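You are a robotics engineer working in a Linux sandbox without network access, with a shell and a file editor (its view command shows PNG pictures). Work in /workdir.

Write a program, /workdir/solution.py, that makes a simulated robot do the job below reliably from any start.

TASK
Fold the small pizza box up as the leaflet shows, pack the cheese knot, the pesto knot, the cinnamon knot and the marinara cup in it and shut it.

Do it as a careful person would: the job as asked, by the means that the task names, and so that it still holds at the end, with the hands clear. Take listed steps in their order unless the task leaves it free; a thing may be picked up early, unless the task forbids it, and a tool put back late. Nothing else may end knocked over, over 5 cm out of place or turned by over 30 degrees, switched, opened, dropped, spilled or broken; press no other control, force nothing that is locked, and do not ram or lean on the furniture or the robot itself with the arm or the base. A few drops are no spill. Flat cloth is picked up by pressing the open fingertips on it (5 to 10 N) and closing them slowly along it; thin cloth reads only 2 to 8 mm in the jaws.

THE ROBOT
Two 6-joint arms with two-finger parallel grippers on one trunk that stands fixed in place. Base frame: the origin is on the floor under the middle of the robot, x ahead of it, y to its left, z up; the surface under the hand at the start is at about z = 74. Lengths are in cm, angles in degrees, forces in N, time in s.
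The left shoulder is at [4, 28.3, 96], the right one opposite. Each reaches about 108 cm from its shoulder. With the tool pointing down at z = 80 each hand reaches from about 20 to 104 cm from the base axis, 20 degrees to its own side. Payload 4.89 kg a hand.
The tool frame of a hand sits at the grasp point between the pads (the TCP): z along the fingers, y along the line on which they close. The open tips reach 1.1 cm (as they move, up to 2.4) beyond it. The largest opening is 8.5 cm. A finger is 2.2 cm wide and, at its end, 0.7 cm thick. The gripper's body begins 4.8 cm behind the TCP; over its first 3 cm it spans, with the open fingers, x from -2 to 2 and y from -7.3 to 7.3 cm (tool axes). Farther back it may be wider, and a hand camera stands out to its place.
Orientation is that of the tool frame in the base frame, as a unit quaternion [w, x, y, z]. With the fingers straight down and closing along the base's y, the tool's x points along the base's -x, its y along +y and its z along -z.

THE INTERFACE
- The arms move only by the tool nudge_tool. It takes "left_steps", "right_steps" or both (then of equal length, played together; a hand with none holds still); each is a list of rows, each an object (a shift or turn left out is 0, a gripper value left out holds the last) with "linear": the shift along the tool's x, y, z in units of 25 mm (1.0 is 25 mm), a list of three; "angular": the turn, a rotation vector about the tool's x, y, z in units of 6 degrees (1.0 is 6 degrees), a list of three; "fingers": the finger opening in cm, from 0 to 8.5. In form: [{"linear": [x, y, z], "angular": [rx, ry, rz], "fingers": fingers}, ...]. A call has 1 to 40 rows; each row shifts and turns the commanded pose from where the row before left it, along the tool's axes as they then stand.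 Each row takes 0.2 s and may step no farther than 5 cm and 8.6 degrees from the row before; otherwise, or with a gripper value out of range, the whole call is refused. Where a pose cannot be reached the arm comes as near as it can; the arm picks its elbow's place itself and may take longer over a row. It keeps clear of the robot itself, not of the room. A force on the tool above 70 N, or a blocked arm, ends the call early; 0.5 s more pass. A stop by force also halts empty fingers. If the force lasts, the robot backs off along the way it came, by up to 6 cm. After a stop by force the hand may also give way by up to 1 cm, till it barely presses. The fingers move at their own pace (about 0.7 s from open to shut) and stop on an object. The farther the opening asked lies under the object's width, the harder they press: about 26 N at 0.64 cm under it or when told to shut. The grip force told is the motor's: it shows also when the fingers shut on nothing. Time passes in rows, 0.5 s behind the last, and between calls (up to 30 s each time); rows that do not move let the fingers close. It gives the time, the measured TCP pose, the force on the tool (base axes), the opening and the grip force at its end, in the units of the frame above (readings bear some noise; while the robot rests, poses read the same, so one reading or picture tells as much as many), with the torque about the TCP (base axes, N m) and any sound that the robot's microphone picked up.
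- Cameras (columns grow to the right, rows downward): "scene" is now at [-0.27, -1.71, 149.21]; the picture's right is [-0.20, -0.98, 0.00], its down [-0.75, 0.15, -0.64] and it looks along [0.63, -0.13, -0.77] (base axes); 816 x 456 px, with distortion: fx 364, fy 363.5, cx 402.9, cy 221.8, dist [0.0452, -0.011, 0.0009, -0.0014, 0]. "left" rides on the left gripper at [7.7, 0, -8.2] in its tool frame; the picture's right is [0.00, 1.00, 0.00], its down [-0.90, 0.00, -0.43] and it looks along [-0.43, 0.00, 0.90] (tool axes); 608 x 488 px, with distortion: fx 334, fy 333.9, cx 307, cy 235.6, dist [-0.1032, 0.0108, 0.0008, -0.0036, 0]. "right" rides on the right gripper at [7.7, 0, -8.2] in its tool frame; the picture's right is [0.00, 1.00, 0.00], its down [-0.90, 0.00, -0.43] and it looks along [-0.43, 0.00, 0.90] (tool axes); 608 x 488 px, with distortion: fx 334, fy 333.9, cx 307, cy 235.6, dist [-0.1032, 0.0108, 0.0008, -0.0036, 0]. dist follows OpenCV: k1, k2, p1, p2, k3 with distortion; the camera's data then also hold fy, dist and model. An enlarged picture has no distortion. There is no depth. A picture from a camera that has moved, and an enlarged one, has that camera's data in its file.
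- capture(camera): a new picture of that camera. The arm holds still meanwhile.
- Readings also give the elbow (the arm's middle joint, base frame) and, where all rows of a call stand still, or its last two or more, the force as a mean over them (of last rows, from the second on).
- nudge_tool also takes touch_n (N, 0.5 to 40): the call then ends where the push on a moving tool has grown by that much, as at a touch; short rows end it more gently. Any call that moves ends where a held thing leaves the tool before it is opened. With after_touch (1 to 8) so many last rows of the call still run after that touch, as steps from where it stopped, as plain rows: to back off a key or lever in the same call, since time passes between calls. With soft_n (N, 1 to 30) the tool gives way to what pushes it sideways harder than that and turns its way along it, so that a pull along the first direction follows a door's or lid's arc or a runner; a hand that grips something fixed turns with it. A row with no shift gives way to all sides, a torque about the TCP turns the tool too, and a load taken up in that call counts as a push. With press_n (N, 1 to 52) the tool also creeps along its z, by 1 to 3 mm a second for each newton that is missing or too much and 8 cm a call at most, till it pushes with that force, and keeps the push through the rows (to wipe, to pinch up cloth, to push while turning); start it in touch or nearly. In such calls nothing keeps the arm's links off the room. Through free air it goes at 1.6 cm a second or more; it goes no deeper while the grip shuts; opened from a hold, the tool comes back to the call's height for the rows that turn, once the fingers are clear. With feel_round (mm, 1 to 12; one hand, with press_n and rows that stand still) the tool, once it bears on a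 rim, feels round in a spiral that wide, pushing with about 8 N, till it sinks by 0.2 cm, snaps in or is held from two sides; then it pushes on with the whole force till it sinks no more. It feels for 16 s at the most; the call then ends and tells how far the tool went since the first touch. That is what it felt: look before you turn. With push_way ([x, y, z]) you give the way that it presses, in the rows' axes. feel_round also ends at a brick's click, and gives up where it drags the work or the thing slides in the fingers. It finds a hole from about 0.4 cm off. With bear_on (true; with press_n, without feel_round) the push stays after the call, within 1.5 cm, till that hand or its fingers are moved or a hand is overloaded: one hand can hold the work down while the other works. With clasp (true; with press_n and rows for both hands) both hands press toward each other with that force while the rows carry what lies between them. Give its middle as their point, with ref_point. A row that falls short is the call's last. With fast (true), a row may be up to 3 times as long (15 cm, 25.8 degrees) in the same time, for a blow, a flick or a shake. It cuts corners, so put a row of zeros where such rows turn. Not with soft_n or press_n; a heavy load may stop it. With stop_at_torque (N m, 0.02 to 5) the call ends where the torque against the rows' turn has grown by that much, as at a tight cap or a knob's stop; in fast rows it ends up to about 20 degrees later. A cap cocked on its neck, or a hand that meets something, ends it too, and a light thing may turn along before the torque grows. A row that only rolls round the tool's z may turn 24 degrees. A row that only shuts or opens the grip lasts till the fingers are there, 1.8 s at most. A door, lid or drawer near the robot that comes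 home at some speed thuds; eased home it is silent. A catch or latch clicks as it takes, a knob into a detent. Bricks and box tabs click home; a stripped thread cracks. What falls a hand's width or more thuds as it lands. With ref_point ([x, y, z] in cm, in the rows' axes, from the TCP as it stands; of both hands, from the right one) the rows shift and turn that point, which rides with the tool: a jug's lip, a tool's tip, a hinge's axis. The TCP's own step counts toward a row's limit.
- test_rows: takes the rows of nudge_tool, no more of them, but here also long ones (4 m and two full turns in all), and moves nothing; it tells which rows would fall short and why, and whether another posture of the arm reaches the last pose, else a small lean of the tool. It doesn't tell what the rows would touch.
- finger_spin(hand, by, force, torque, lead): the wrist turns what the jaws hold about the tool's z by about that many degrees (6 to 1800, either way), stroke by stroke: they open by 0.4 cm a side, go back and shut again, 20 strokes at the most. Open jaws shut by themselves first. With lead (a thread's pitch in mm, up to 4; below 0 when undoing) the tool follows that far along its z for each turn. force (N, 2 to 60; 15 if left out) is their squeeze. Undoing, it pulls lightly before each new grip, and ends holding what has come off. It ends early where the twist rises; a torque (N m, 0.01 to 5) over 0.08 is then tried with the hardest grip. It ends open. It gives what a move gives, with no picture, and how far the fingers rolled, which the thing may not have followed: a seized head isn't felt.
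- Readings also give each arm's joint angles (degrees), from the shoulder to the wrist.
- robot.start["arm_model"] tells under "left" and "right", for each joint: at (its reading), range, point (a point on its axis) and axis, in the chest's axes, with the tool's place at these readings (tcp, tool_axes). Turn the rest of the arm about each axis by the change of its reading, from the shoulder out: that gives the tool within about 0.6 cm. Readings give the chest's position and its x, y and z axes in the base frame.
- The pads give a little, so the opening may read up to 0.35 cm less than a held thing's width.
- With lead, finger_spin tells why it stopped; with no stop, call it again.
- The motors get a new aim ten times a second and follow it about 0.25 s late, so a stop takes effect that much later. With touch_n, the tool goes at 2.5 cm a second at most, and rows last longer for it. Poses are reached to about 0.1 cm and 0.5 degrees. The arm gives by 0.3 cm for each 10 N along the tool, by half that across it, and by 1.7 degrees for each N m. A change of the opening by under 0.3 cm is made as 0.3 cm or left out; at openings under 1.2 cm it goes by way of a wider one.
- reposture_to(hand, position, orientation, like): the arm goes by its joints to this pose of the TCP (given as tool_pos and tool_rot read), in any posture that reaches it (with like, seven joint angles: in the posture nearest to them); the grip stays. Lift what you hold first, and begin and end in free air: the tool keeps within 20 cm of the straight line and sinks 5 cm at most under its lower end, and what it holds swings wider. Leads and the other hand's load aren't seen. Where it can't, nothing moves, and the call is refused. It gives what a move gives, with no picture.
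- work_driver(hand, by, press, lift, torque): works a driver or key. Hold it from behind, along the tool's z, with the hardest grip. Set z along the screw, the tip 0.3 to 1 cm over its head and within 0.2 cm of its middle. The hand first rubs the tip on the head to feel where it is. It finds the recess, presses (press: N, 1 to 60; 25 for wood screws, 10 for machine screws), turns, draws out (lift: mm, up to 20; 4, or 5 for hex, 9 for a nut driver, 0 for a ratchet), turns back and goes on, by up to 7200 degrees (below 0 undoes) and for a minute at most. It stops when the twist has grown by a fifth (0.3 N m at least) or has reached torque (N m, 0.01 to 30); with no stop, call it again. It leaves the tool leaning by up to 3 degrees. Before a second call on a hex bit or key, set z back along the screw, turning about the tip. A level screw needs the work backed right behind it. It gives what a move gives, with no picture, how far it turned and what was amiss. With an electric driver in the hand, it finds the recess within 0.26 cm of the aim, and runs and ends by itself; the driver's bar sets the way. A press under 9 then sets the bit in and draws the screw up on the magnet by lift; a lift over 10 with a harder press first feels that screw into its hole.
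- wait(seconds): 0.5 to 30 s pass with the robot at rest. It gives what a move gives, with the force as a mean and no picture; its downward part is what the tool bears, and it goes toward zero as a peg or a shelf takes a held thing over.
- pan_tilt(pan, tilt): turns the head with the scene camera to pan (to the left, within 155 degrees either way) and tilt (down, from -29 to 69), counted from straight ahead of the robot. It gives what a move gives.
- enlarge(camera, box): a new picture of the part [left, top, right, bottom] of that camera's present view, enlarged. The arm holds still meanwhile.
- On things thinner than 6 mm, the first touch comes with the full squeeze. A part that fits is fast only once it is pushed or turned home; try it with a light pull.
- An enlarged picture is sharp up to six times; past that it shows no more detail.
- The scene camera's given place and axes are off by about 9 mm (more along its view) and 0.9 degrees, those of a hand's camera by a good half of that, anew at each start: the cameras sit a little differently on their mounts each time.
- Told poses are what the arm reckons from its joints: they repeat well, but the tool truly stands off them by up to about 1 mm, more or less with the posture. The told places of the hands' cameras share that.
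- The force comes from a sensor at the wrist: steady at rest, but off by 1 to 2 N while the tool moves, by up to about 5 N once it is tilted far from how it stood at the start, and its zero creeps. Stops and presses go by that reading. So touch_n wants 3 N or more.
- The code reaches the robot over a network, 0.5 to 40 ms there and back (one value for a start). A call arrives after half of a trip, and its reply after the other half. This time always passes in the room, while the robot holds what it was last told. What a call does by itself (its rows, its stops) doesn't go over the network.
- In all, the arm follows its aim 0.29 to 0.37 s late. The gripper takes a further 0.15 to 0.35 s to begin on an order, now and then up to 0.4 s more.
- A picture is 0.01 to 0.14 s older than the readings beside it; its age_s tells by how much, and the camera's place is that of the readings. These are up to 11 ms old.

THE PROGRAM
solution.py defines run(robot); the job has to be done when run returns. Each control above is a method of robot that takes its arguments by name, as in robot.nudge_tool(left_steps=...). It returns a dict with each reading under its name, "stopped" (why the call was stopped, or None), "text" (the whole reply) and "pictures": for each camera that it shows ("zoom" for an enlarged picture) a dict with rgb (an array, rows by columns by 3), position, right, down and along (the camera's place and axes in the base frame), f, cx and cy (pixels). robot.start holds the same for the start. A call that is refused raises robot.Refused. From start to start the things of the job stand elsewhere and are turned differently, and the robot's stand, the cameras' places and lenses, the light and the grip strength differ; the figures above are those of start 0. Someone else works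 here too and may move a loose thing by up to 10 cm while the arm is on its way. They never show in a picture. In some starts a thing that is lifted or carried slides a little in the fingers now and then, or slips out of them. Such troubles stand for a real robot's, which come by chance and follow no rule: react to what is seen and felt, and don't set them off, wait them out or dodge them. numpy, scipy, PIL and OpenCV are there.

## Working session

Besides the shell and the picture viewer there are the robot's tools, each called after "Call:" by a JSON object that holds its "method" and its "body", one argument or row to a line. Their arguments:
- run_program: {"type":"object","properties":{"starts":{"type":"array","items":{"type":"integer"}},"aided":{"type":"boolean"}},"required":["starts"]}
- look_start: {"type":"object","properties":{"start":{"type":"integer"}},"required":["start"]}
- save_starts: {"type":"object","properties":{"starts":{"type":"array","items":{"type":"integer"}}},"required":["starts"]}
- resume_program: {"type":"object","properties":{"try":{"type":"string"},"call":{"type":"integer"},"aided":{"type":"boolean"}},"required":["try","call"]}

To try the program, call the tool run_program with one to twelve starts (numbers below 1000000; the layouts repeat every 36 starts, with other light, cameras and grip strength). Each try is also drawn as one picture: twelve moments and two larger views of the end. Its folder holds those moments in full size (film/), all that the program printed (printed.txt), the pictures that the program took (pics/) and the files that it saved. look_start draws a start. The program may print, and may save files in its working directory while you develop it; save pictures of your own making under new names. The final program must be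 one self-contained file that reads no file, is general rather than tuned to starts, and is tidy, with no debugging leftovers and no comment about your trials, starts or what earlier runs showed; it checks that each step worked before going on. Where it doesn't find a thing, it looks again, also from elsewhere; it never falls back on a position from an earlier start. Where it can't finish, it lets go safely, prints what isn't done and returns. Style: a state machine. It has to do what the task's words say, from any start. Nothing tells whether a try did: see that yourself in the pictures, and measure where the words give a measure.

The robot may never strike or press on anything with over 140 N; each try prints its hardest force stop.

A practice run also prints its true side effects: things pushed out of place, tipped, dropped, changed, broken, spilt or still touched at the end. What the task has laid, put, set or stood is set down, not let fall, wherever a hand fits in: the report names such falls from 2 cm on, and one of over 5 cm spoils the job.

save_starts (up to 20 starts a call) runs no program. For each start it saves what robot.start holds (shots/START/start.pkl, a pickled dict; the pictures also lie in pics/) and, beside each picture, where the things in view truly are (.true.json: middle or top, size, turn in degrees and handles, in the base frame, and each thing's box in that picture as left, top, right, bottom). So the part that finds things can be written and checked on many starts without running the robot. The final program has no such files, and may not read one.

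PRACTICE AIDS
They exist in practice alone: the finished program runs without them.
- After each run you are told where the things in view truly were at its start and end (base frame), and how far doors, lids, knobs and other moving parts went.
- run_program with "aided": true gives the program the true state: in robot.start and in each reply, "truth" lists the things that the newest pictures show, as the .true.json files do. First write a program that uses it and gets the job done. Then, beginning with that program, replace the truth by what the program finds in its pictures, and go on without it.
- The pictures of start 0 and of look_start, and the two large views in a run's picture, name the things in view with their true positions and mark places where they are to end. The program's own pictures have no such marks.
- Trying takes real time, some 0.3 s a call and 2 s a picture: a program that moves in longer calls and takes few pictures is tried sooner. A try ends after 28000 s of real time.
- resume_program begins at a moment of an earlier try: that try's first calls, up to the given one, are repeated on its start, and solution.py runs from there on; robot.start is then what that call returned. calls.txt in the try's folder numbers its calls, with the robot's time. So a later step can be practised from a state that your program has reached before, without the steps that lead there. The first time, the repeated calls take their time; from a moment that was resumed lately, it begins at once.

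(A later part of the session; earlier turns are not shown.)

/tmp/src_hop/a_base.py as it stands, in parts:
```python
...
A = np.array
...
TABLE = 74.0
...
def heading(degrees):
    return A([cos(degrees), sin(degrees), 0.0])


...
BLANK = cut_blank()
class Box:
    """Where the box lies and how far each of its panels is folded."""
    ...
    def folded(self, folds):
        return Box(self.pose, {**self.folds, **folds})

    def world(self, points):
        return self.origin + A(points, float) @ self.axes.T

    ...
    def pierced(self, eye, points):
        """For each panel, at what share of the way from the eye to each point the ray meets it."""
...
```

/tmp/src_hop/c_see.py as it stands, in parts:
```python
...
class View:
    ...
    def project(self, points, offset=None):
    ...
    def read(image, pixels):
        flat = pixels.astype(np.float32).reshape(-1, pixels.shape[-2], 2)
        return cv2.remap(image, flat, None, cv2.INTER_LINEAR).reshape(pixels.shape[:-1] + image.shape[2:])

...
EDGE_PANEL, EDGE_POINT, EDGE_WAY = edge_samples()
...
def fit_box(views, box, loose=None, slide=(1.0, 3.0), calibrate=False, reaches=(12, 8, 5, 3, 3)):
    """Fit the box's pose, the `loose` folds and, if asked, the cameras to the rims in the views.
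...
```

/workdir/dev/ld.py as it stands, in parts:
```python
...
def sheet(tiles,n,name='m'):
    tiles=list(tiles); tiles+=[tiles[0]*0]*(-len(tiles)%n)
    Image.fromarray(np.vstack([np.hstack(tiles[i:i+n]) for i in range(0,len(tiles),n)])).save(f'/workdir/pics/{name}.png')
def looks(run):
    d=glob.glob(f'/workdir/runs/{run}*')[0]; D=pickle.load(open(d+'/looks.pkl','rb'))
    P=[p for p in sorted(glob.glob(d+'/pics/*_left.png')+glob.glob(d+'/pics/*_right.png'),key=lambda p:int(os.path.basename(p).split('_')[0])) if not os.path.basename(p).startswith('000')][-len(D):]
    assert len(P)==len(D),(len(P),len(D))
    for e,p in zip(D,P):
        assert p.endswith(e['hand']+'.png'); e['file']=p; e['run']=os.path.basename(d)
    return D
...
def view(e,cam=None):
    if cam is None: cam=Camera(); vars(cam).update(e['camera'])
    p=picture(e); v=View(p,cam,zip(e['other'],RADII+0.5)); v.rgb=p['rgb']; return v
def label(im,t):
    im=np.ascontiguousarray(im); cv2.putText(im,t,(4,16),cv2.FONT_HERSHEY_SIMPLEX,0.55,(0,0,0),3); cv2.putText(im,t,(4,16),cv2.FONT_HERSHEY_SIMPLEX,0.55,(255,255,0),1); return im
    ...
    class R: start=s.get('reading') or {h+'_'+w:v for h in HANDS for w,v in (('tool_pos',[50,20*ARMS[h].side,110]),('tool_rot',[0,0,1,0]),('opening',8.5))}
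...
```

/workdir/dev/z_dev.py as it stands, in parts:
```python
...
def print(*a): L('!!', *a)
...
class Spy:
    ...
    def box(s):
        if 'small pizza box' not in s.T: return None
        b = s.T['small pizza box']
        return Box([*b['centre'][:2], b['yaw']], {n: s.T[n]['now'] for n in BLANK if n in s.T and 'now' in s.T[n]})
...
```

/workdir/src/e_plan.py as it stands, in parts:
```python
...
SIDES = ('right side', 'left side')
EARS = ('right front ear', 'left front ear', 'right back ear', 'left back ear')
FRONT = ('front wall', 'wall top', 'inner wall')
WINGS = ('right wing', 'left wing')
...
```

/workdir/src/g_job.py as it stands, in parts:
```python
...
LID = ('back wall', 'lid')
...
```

```bash
cd /workdir && cat > /tmp/v1.py <<'EOF'
exec(open('/workdir/dev/ld.py').read())
tiles=[]
for run in ('044_start0','044_start13','044_start30'):
    D=looks(run)
    E=[e for e in D if e['tag'] and e['tag'][0]=='inspect' and e['tag'][1] and 'ear' in e['tag'][1][0]]
    for e in (E[1],E[3]):
        v=view(e); b=Box(*e['truth']); c=v.project(b.world([0,0,2])).astype(int)
        im=np.pad(v.rgb,((200,200),(200,200),(0,0)))[c[1]+50:c[1]+350,c[0]+50:c[0]+350]
        tiles.append(label(cv2.resize(im,None,fx=2,fy=2,interpolation=cv2.INTER_CUBIC),run[4:]+' '+e['tag'][1][0]))
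sheet(tiles,3)
EOF
python3 /tmp/v1.py
```

```text
(no output)
```

View /workdir/pics/m.png

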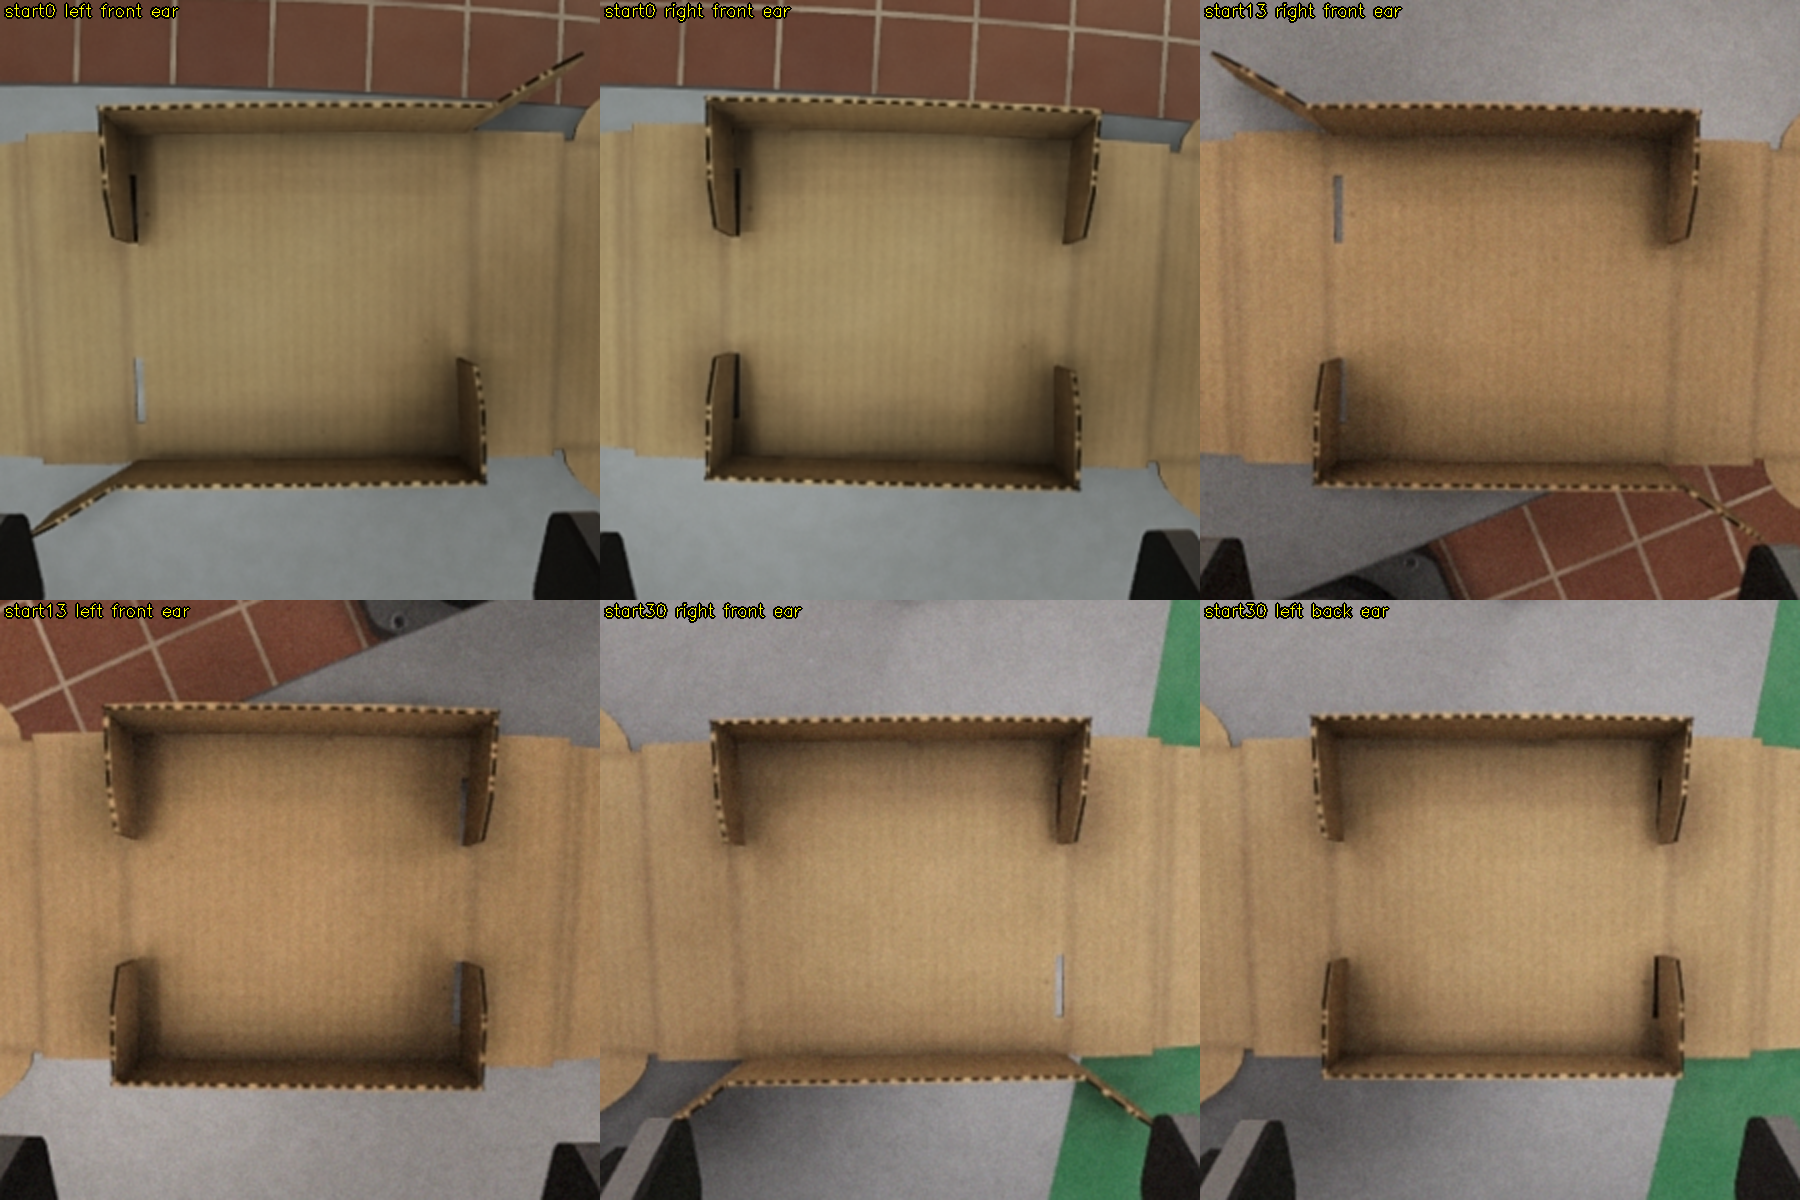

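```bash
cd /workdir && cat > /tmp/v1.py <<'EOF'
exec(open('/workdir/dev/ld.py').read())
tiles=[]
for run in ('044_start0','044_start13','045_start29'):
    D=looks(run)
    E=[e for e in D if e['tag'] and e['tag'][0]=='inspect' and e['tag'][1] and e['task'] in ('lift','raise','shut','front wall','flap')]
    print(run,[(e['task'],{k:round(v) for k,v in e['truth'][1].items() if k in LID+FRONT}) for e in E])
    for e in E:
        v=view(e); tiles.append(label(v.rgb.copy(),run[4:]+' '+e['task']))
sheet(tiles,4)
EOF
python3 /tmp/v1.py
```

```text
044_start0 [('flap', {'front wall': 89, 'wall top': 87, 'inner wall': 92, 'back wall': 0, 'lid': 0}), ('lift', {'front wall': 89, 'wall top': 87, 'inner wall': 92, 'back wall': 13, 'lid': -1}), ('raise', {'front wall': 89, 'wall top': 87, 'inner wall': 92, 'back wall': 29, 'lid': -1}), ('shut', {'front wall': 89, 'wall top': 87, 'inner wall': 92, 'back wall': 88, 'lid': 92})]
044_start13 [('flap', {'front wall': 89, 'wall top': 89, 'inner wall': 90, 'back wall': 0, 'lid': 0}), ('lift', {'front wall': 89, 'wall top': 89, 'inner wall': 90, 'back wall': 13, 'lid': -1}), ('raise', {'front wall': 89, 'wall top': 89, 'inner wall': 90, 'back wall': 29, 'lid': -1}), ('shut', {'front wall': 89, 'wall top': 89, 'inner wall': 90, 'back wall': 88, 'lid': 92})]
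045_start29 [('front wall', {'front wall': 50, 'wall top': 56, 'inner wall': 33, 'back wall': 0, 'lid': 0})]
```

View /workdir/pics/m.png

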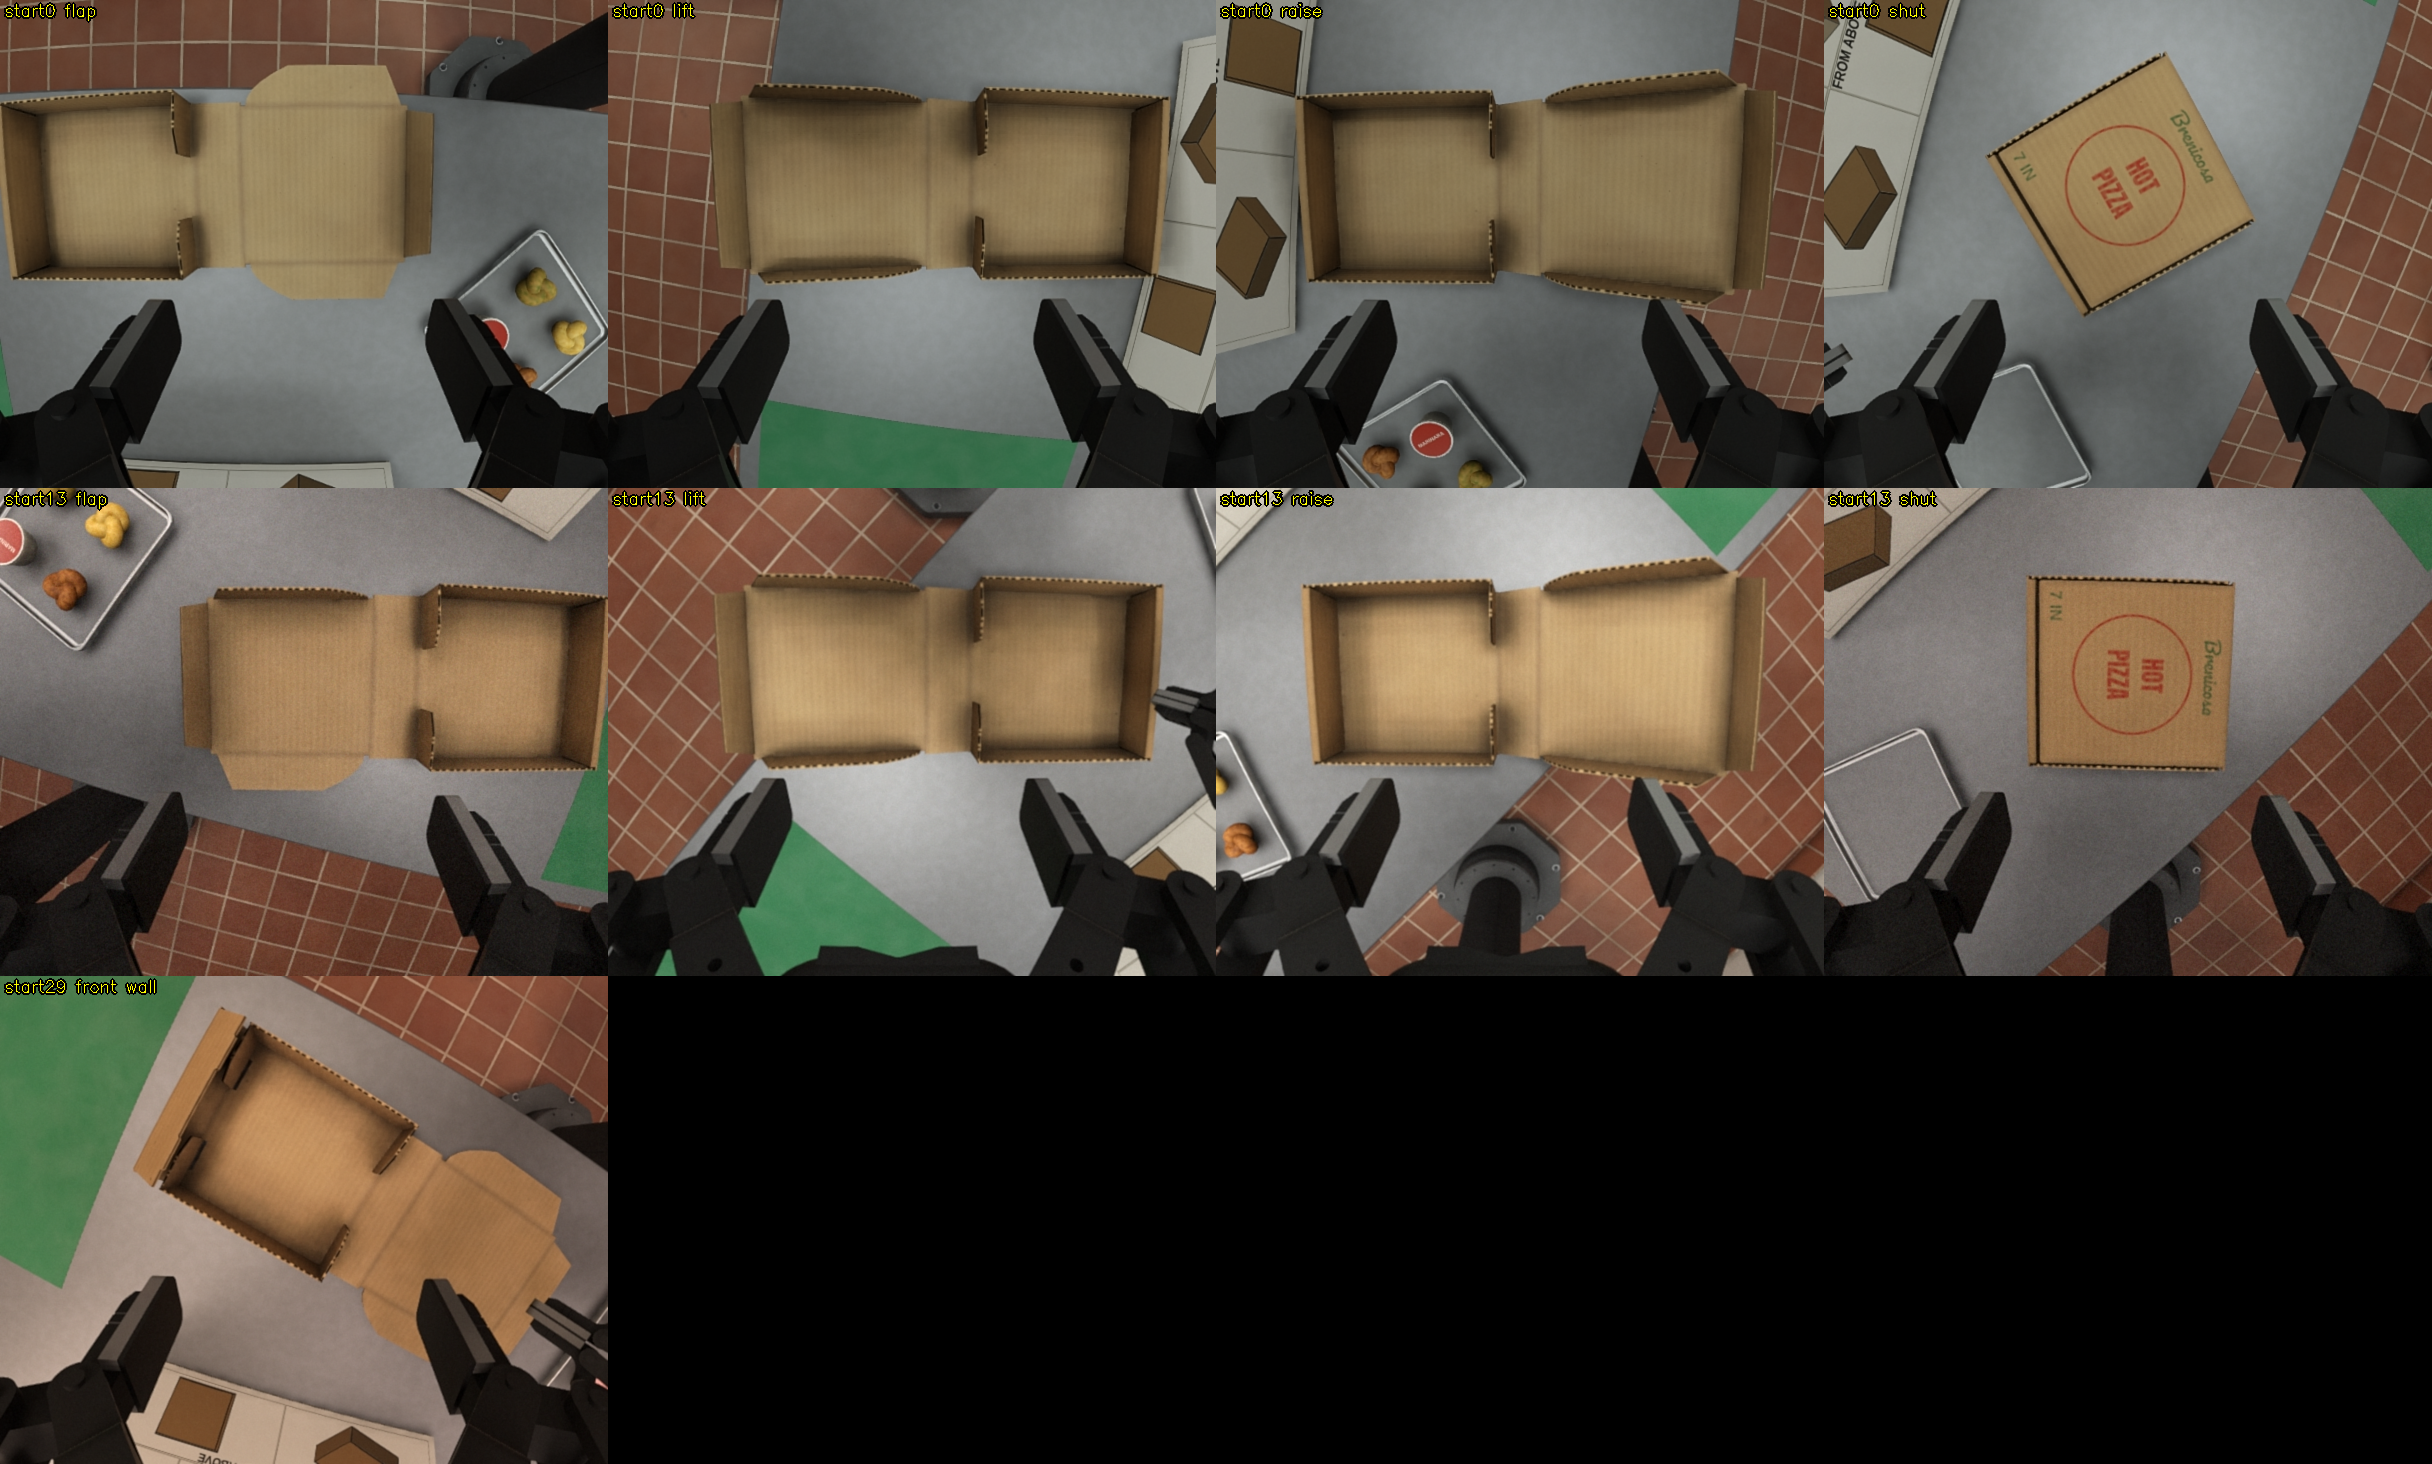

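```bash
cd /workdir && cat > /tmp/v2.py <<'EOF'
exec(open('/workdir/dev/ld.py').read())
def lines(v):
    L=cv2.GaussianBlur(np.log(v.rgb.astype(np.float32)+3).mean(2),(0,0),0.7)
    bh=cv2.morphologyEx(L,cv2.MORPH_BLACKHAT,np.ones((7,7)))
    return cv2.GaussianBlur(np.minimum(bh,0.6),(0,0),1.2)
def edge_score(v,dark,box,name):
    k=list(BLANK).index(name); R,t=box.frames[name]
    pts=EDGE_POINT[EDGE_PANEL==k]; pan=BLANK[name]
    pts=pts[(pts-pan.hinge)@heading(pan.out)>1]@R.T+t
    pts=pts[pts[:,2]>TABLE+2.5]
    if not len(pts): return 0
    px=v.project(pts); sh=box.pierced(v.eye,pts); sh[k]=np.inf
    vis=(sh.min(0)>0.98)&(v.read(v.seen,px)>0.99)
    return ((v.read(dark,px)-0.1)*vis).sum()
tiles=[]
for run in sorted(glob.glob('runs/044*'))+sorted(glob.glob('runs/040*')):
    run=os.path.basename(run)
    try: D=looks(run)
    except Exception as ex: print(run,ex); continue
    E=[e for e in D if e['tag'] and e['tag'][0]=='inspect' and e['tag'][1] and e['tag'][1][0] in EARS+SIDES+WINGS]
    out=[]
    for e in E:
        v=view(e); name=e['tag'][1][0]; t=Box(*e['truth']); b=Box(*e['prior']); dark=lines(v)
        loose={n:3 for n,f in b.folds.items() if abs(f)>5 and n not in e['locked']}
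        b=fit_box([v],b,{**loose,name:10},slide=(2,5))[0]
        F=np.arange(-40,140,2); s=A([edge_score(v,dark,b.folded({name:f}),name) for f in F])
        far=abs(F-F[s.argmax()])>12
        out.append(f"{''.join(w[0] for w in name.split())} {F[s.argmax()]}/{t.folds[name]:.0f} ({s.max():.1f},{s[far].max():.1f})")
    print(run,' | '.join(out))
    tiles.append(np.uint8(np.dstack([np.clip(dark*600,0,255)]*3)))
sheet(tiles[:6],3)
EOF
python3 /tmp/v2.py
```

```text
044_start0 rs 90/89 (2.7,0.0) | ls 102/89 (0.7,0.0) | rbe 92/94 (0.1,-0.5) | lfe 94/92 (0.5,-0.2) | lbe 90/92 (0.4,-0.5) | rfe 94/92 (0.6,-0.1) | rw 92/92 (2.5,0.0) | lw 92/91 (1.4,1.3)
044_start13 rs 90/89 (2.3,0.0) | ls 90/89 (3.1,0.0) | lbe 90/92 (0.1,-0.4) | rfe 94/93 (0.3,-0.5) | rbe 90/92 (0.3,-0.4) | lfe 92/91 (-0.2,-0.3) | rw 92/91 (1.8,0.0) | lw 92/90 (0.8,0.0)
044_start2 rs 92/90 (1.7,0.5) | ls 92/91 (2.1,0.0) | rbe 88/91 (0.1,-0.7) | lbe 92/94 (0.5,-0.6) | lfe 96/94 (-0.2,-0.3) | rfe 96/94 (-0.1,-0.4) | rw 102/93 (1.2,0.0)
044_start29 ls 92/90 (1.9,0.0) | rs 92/90 (4.3,0.0) | rbe 98/91 (-0.1,-0.3) | lfe 96/94 (0.2,-0.2) | lbe 94/95 (0.0,-0.4) | rfe 102/90 (0.4,-0.3)
044_start30 ls 92/90 (3.0,0.0) | rs 94/92 (2.6,0.0) | rbe 90/92 (-0.1,-0.7) | rfe 98/94 (0.1,-0.4) | lfe 104/92 (0.2,-0.3) | lbe 90/92 (0.2,-0.2) | rw 102/93 (3.9,0.0) | lw 102/90 (1.0,0.0)
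044_start4 rs 90/89 (0.6,0.0) | ls 100/90 (0.3,0.0) | lfe -36/91 (-0.1,-0.6) | rbe -22/-31 (0.7,-0.5) | rbe -22/-31 (0.7,-0.5) | rbe -24/-31 (0.6,-0.3) | rbe -24/-31 (0.8,-0.3) | rbe -30/-31 (0.7,0.0) | rbe -22/-31 (0.8,-0.4) | rbe -22/-31 (0.8,-0.4) | rbe -30/-31 (0.7,0.1) | rbe -30/-31 (0.8,-0.0) | rbe -24/-31 (0.7,-0.4) | rbe -22/-31 (0.7,-0.5) | rbe -22/-31 (0.7,-0.5) | rbe -24/-31 (0.7,-0.4) | rbe -30/-31 (0.8,0.0)
040_start0 
040_start12 
040_start2 
040_start29 
040_start30 
040_start4 
```

View /workdir/pics/m.png

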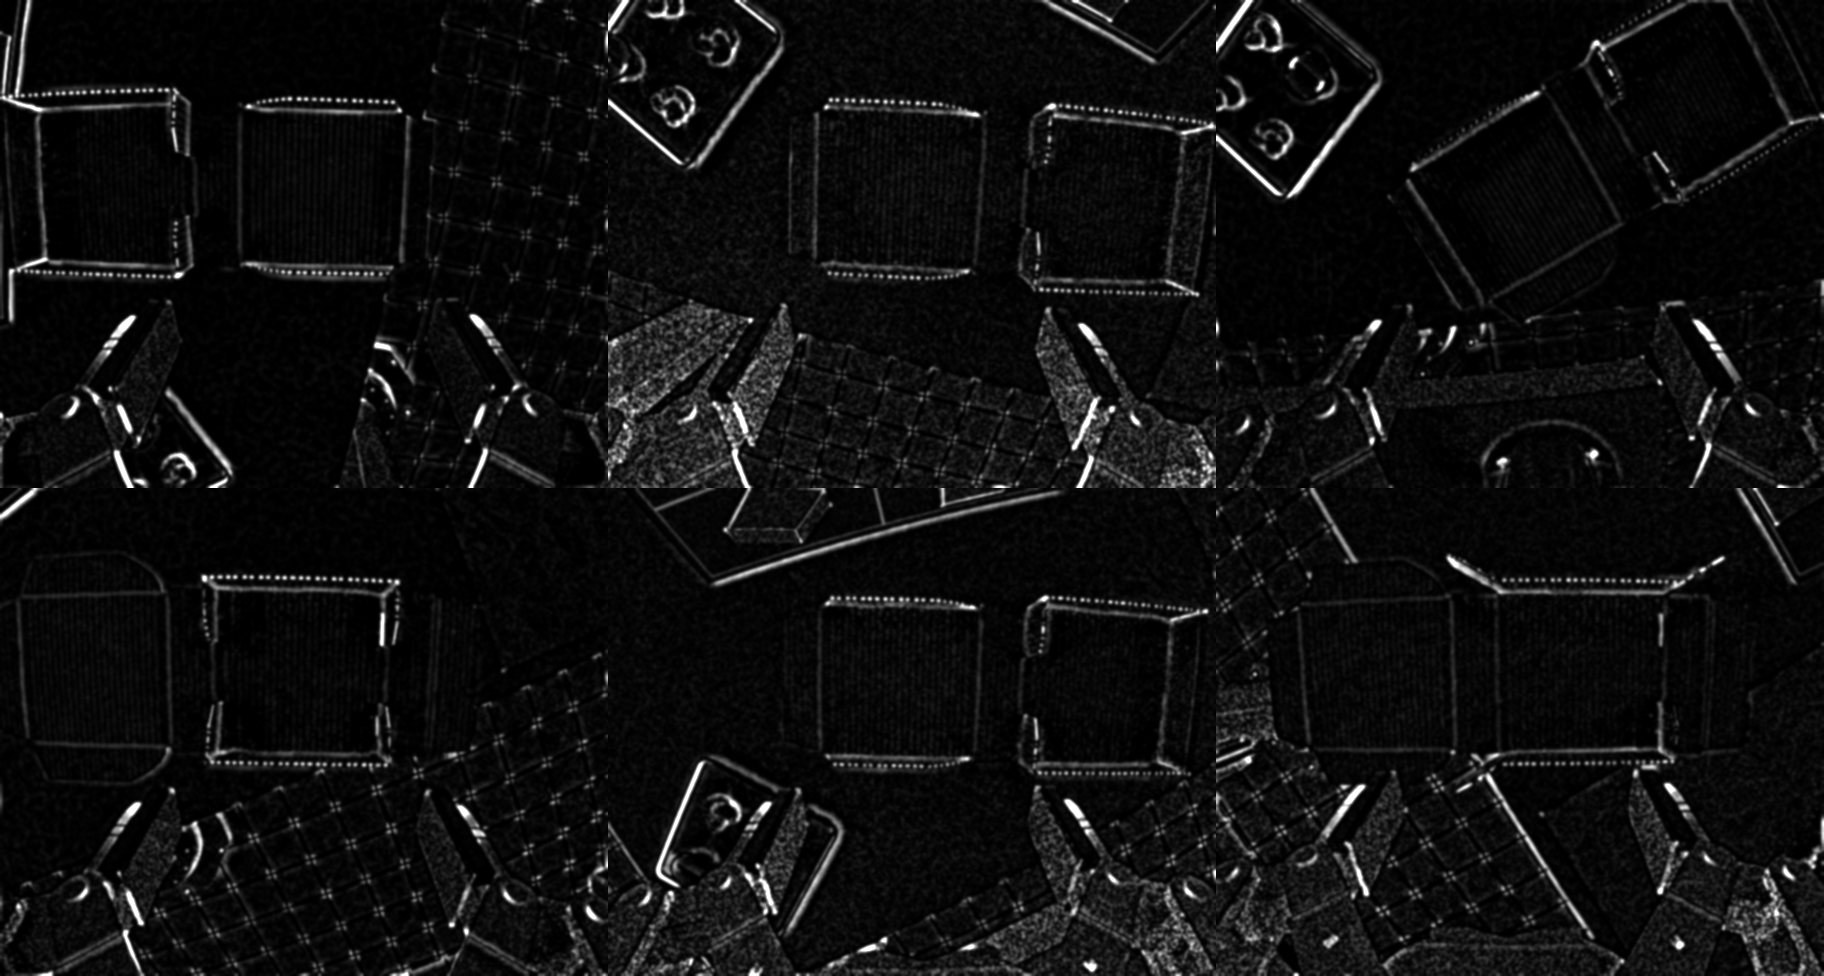

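```bash
cd /workdir && python3 - <<'EOF'
s=open('/tmp/v2.py').read()
s=s.replace("""    bh=cv2.morphologyEx(L,cv2.MORPH_BLACKHAT,np.ones((7,7)))
    return cv2.GaussianBlur(np.minimum(bh,0.6),(0,0),1.2)""","""    g=cv2.morphologyEx(L,cv2.MORPH_GRADIENT,np.ones((3,3)))
    return cv2.GaussianBlur(np.minimum(g,0.6),(0,0),1.2)""").replace("-0.1)*vis","-0.12)*vis").replace("sorted(glob.glob('runs/040*'))","sorted(glob.glob('runs/04[123]*'))").replace("dark*600","dark*400")
open('/tmp/v2.py','w').write(s)
EOF
python3 /tmp/v2.py
```

```text
044_start0 rs 90/89 (9.9,0.4) | ls 90/89 (11.6,3.7) | rbe 94/94 (2.2,0.1) | lfe 94/92 (2.9,1.3) | lbe 88/92 (3.0,0.7) | rfe 94/92 (2.8,1.4) | rw 92/92 (9.9,1.5) | lw 92/91 (9.1,1.2)
044_start13 rs 90/89 (8.8,1.7) | ls 90/89 (12.2,0.5) | lbe 90/92 (1.8,0.1) | rfe 94/93 (2.5,0.6) | rbe 92/92 (2.0,2.0) | lfe 92/91 (2.4,0.7) | rw 90/91 (9.1,2.6) | lw 90/90 (6.8,1.1)
044_start2 rs 92/90 (8.7,0.4) | ls 92/91 (12.9,2.7) | rbe 90/91 (1.4,0.1) | lbe 92/94 (1.8,0.1) | lfe 94/94 (1.7,0.8) | rfe 94/94 (1.9,0.9) | rw 94/93 (9.0,1.1)
044_start29 ls 92/90 (9.0,0.0) | rs 90/90 (13.0,1.3) | rbe 92/91 (2.4,0.4) | lfe 94/94 (2.4,1.8) | lbe 94/95 (2.9,0.6) | rfe 92/90 (2.4,1.7)
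044_start30 ls 92/90 (13.4,3.1) | rs 94/92 (10.0,0.0) | rbe 94/92 (2.1,0.2) | rfe 96/94 (2.3,1.1) | lfe 94/92 (2.1,1.3) | lbe 90/92 (2.4,0.4) | rw 94/93 (10.2,2.0) | lw 92/90 (5.7,1.5)
044_start4 rs 90/89 (5.5,0.0) | ls 90/90 (8.3,1.8) | lfe 90/91 (1.8,0.6) | rbe -30/-31 (2.5,0.2) | rbe -30/-31 (2.5,0.2) | rbe -30/-31 (2.3,0.2) | rbe -30/-31 (2.6,0.2) | rbe -30/-31 (2.6,0.2) | rbe -30/-31 (2.5,0.2) | rbe -30/-31 (2.5,0.2) | rbe -30/-31 (2.6,0.1) | rbe -30/-31 (2.6,0.1) | rbe -30/-31 (2.5,0.1) | rbe -30/-31 (2.4,0.2) | rbe -30/-31 (2.5,0.1) | rbe -30/-31 (2.5,0.1) | rbe -30/-31 (2.7,0.2)
041_start30 rs 52/5 (0.4,0.0) | rs 52/5 (1.9,0.1) | rs 96/91 (8.1,0.3)
042_start13 rs 90/88 (8.1,1.5) | ls 90/90 (11.8,2.9) | rfe 92/92 (3.5,0.7) | lbe 90/91 (3.2,0.5) | rbe 92/94 (3.1,0.9) | lfe 92/92 (3.0,0.3)
042_start30 rs 92/90 (9.8,0.0) | ls -40/15 (0.0,0.0) | ls 122/33 (0.1,0.0) | ls 104/32 (1.3,0.0) | ls 92/91 (13.5,4.1) | lbe 94/94 (3.2,0.6) | rbe 92/92 (2.4,0.0) | rfe 94/94 (3.1,0.5) | rfe 94/94 (3.4,0.8) | rfe 94/94 (3.4,0.8) | rfe 94/94 (3.6,1.1) | rfe 94/94 (3.3,0.9) | rfe 94/94 (3.4,0.8) | rfe 94/94 (3.3,0.8) | rfe 94/94 (3.3,0.7) | rfe 94/94 (3.4,0.8) | rfe 94/94 (3.5,1.0) | rfe 94/94 (3.5,1.0) | lfe 92/92 (2.9,0.5) | rw 92/91 (9.9,2.1) | lw -40/0 (0.0,0.0)
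043_start30 
```

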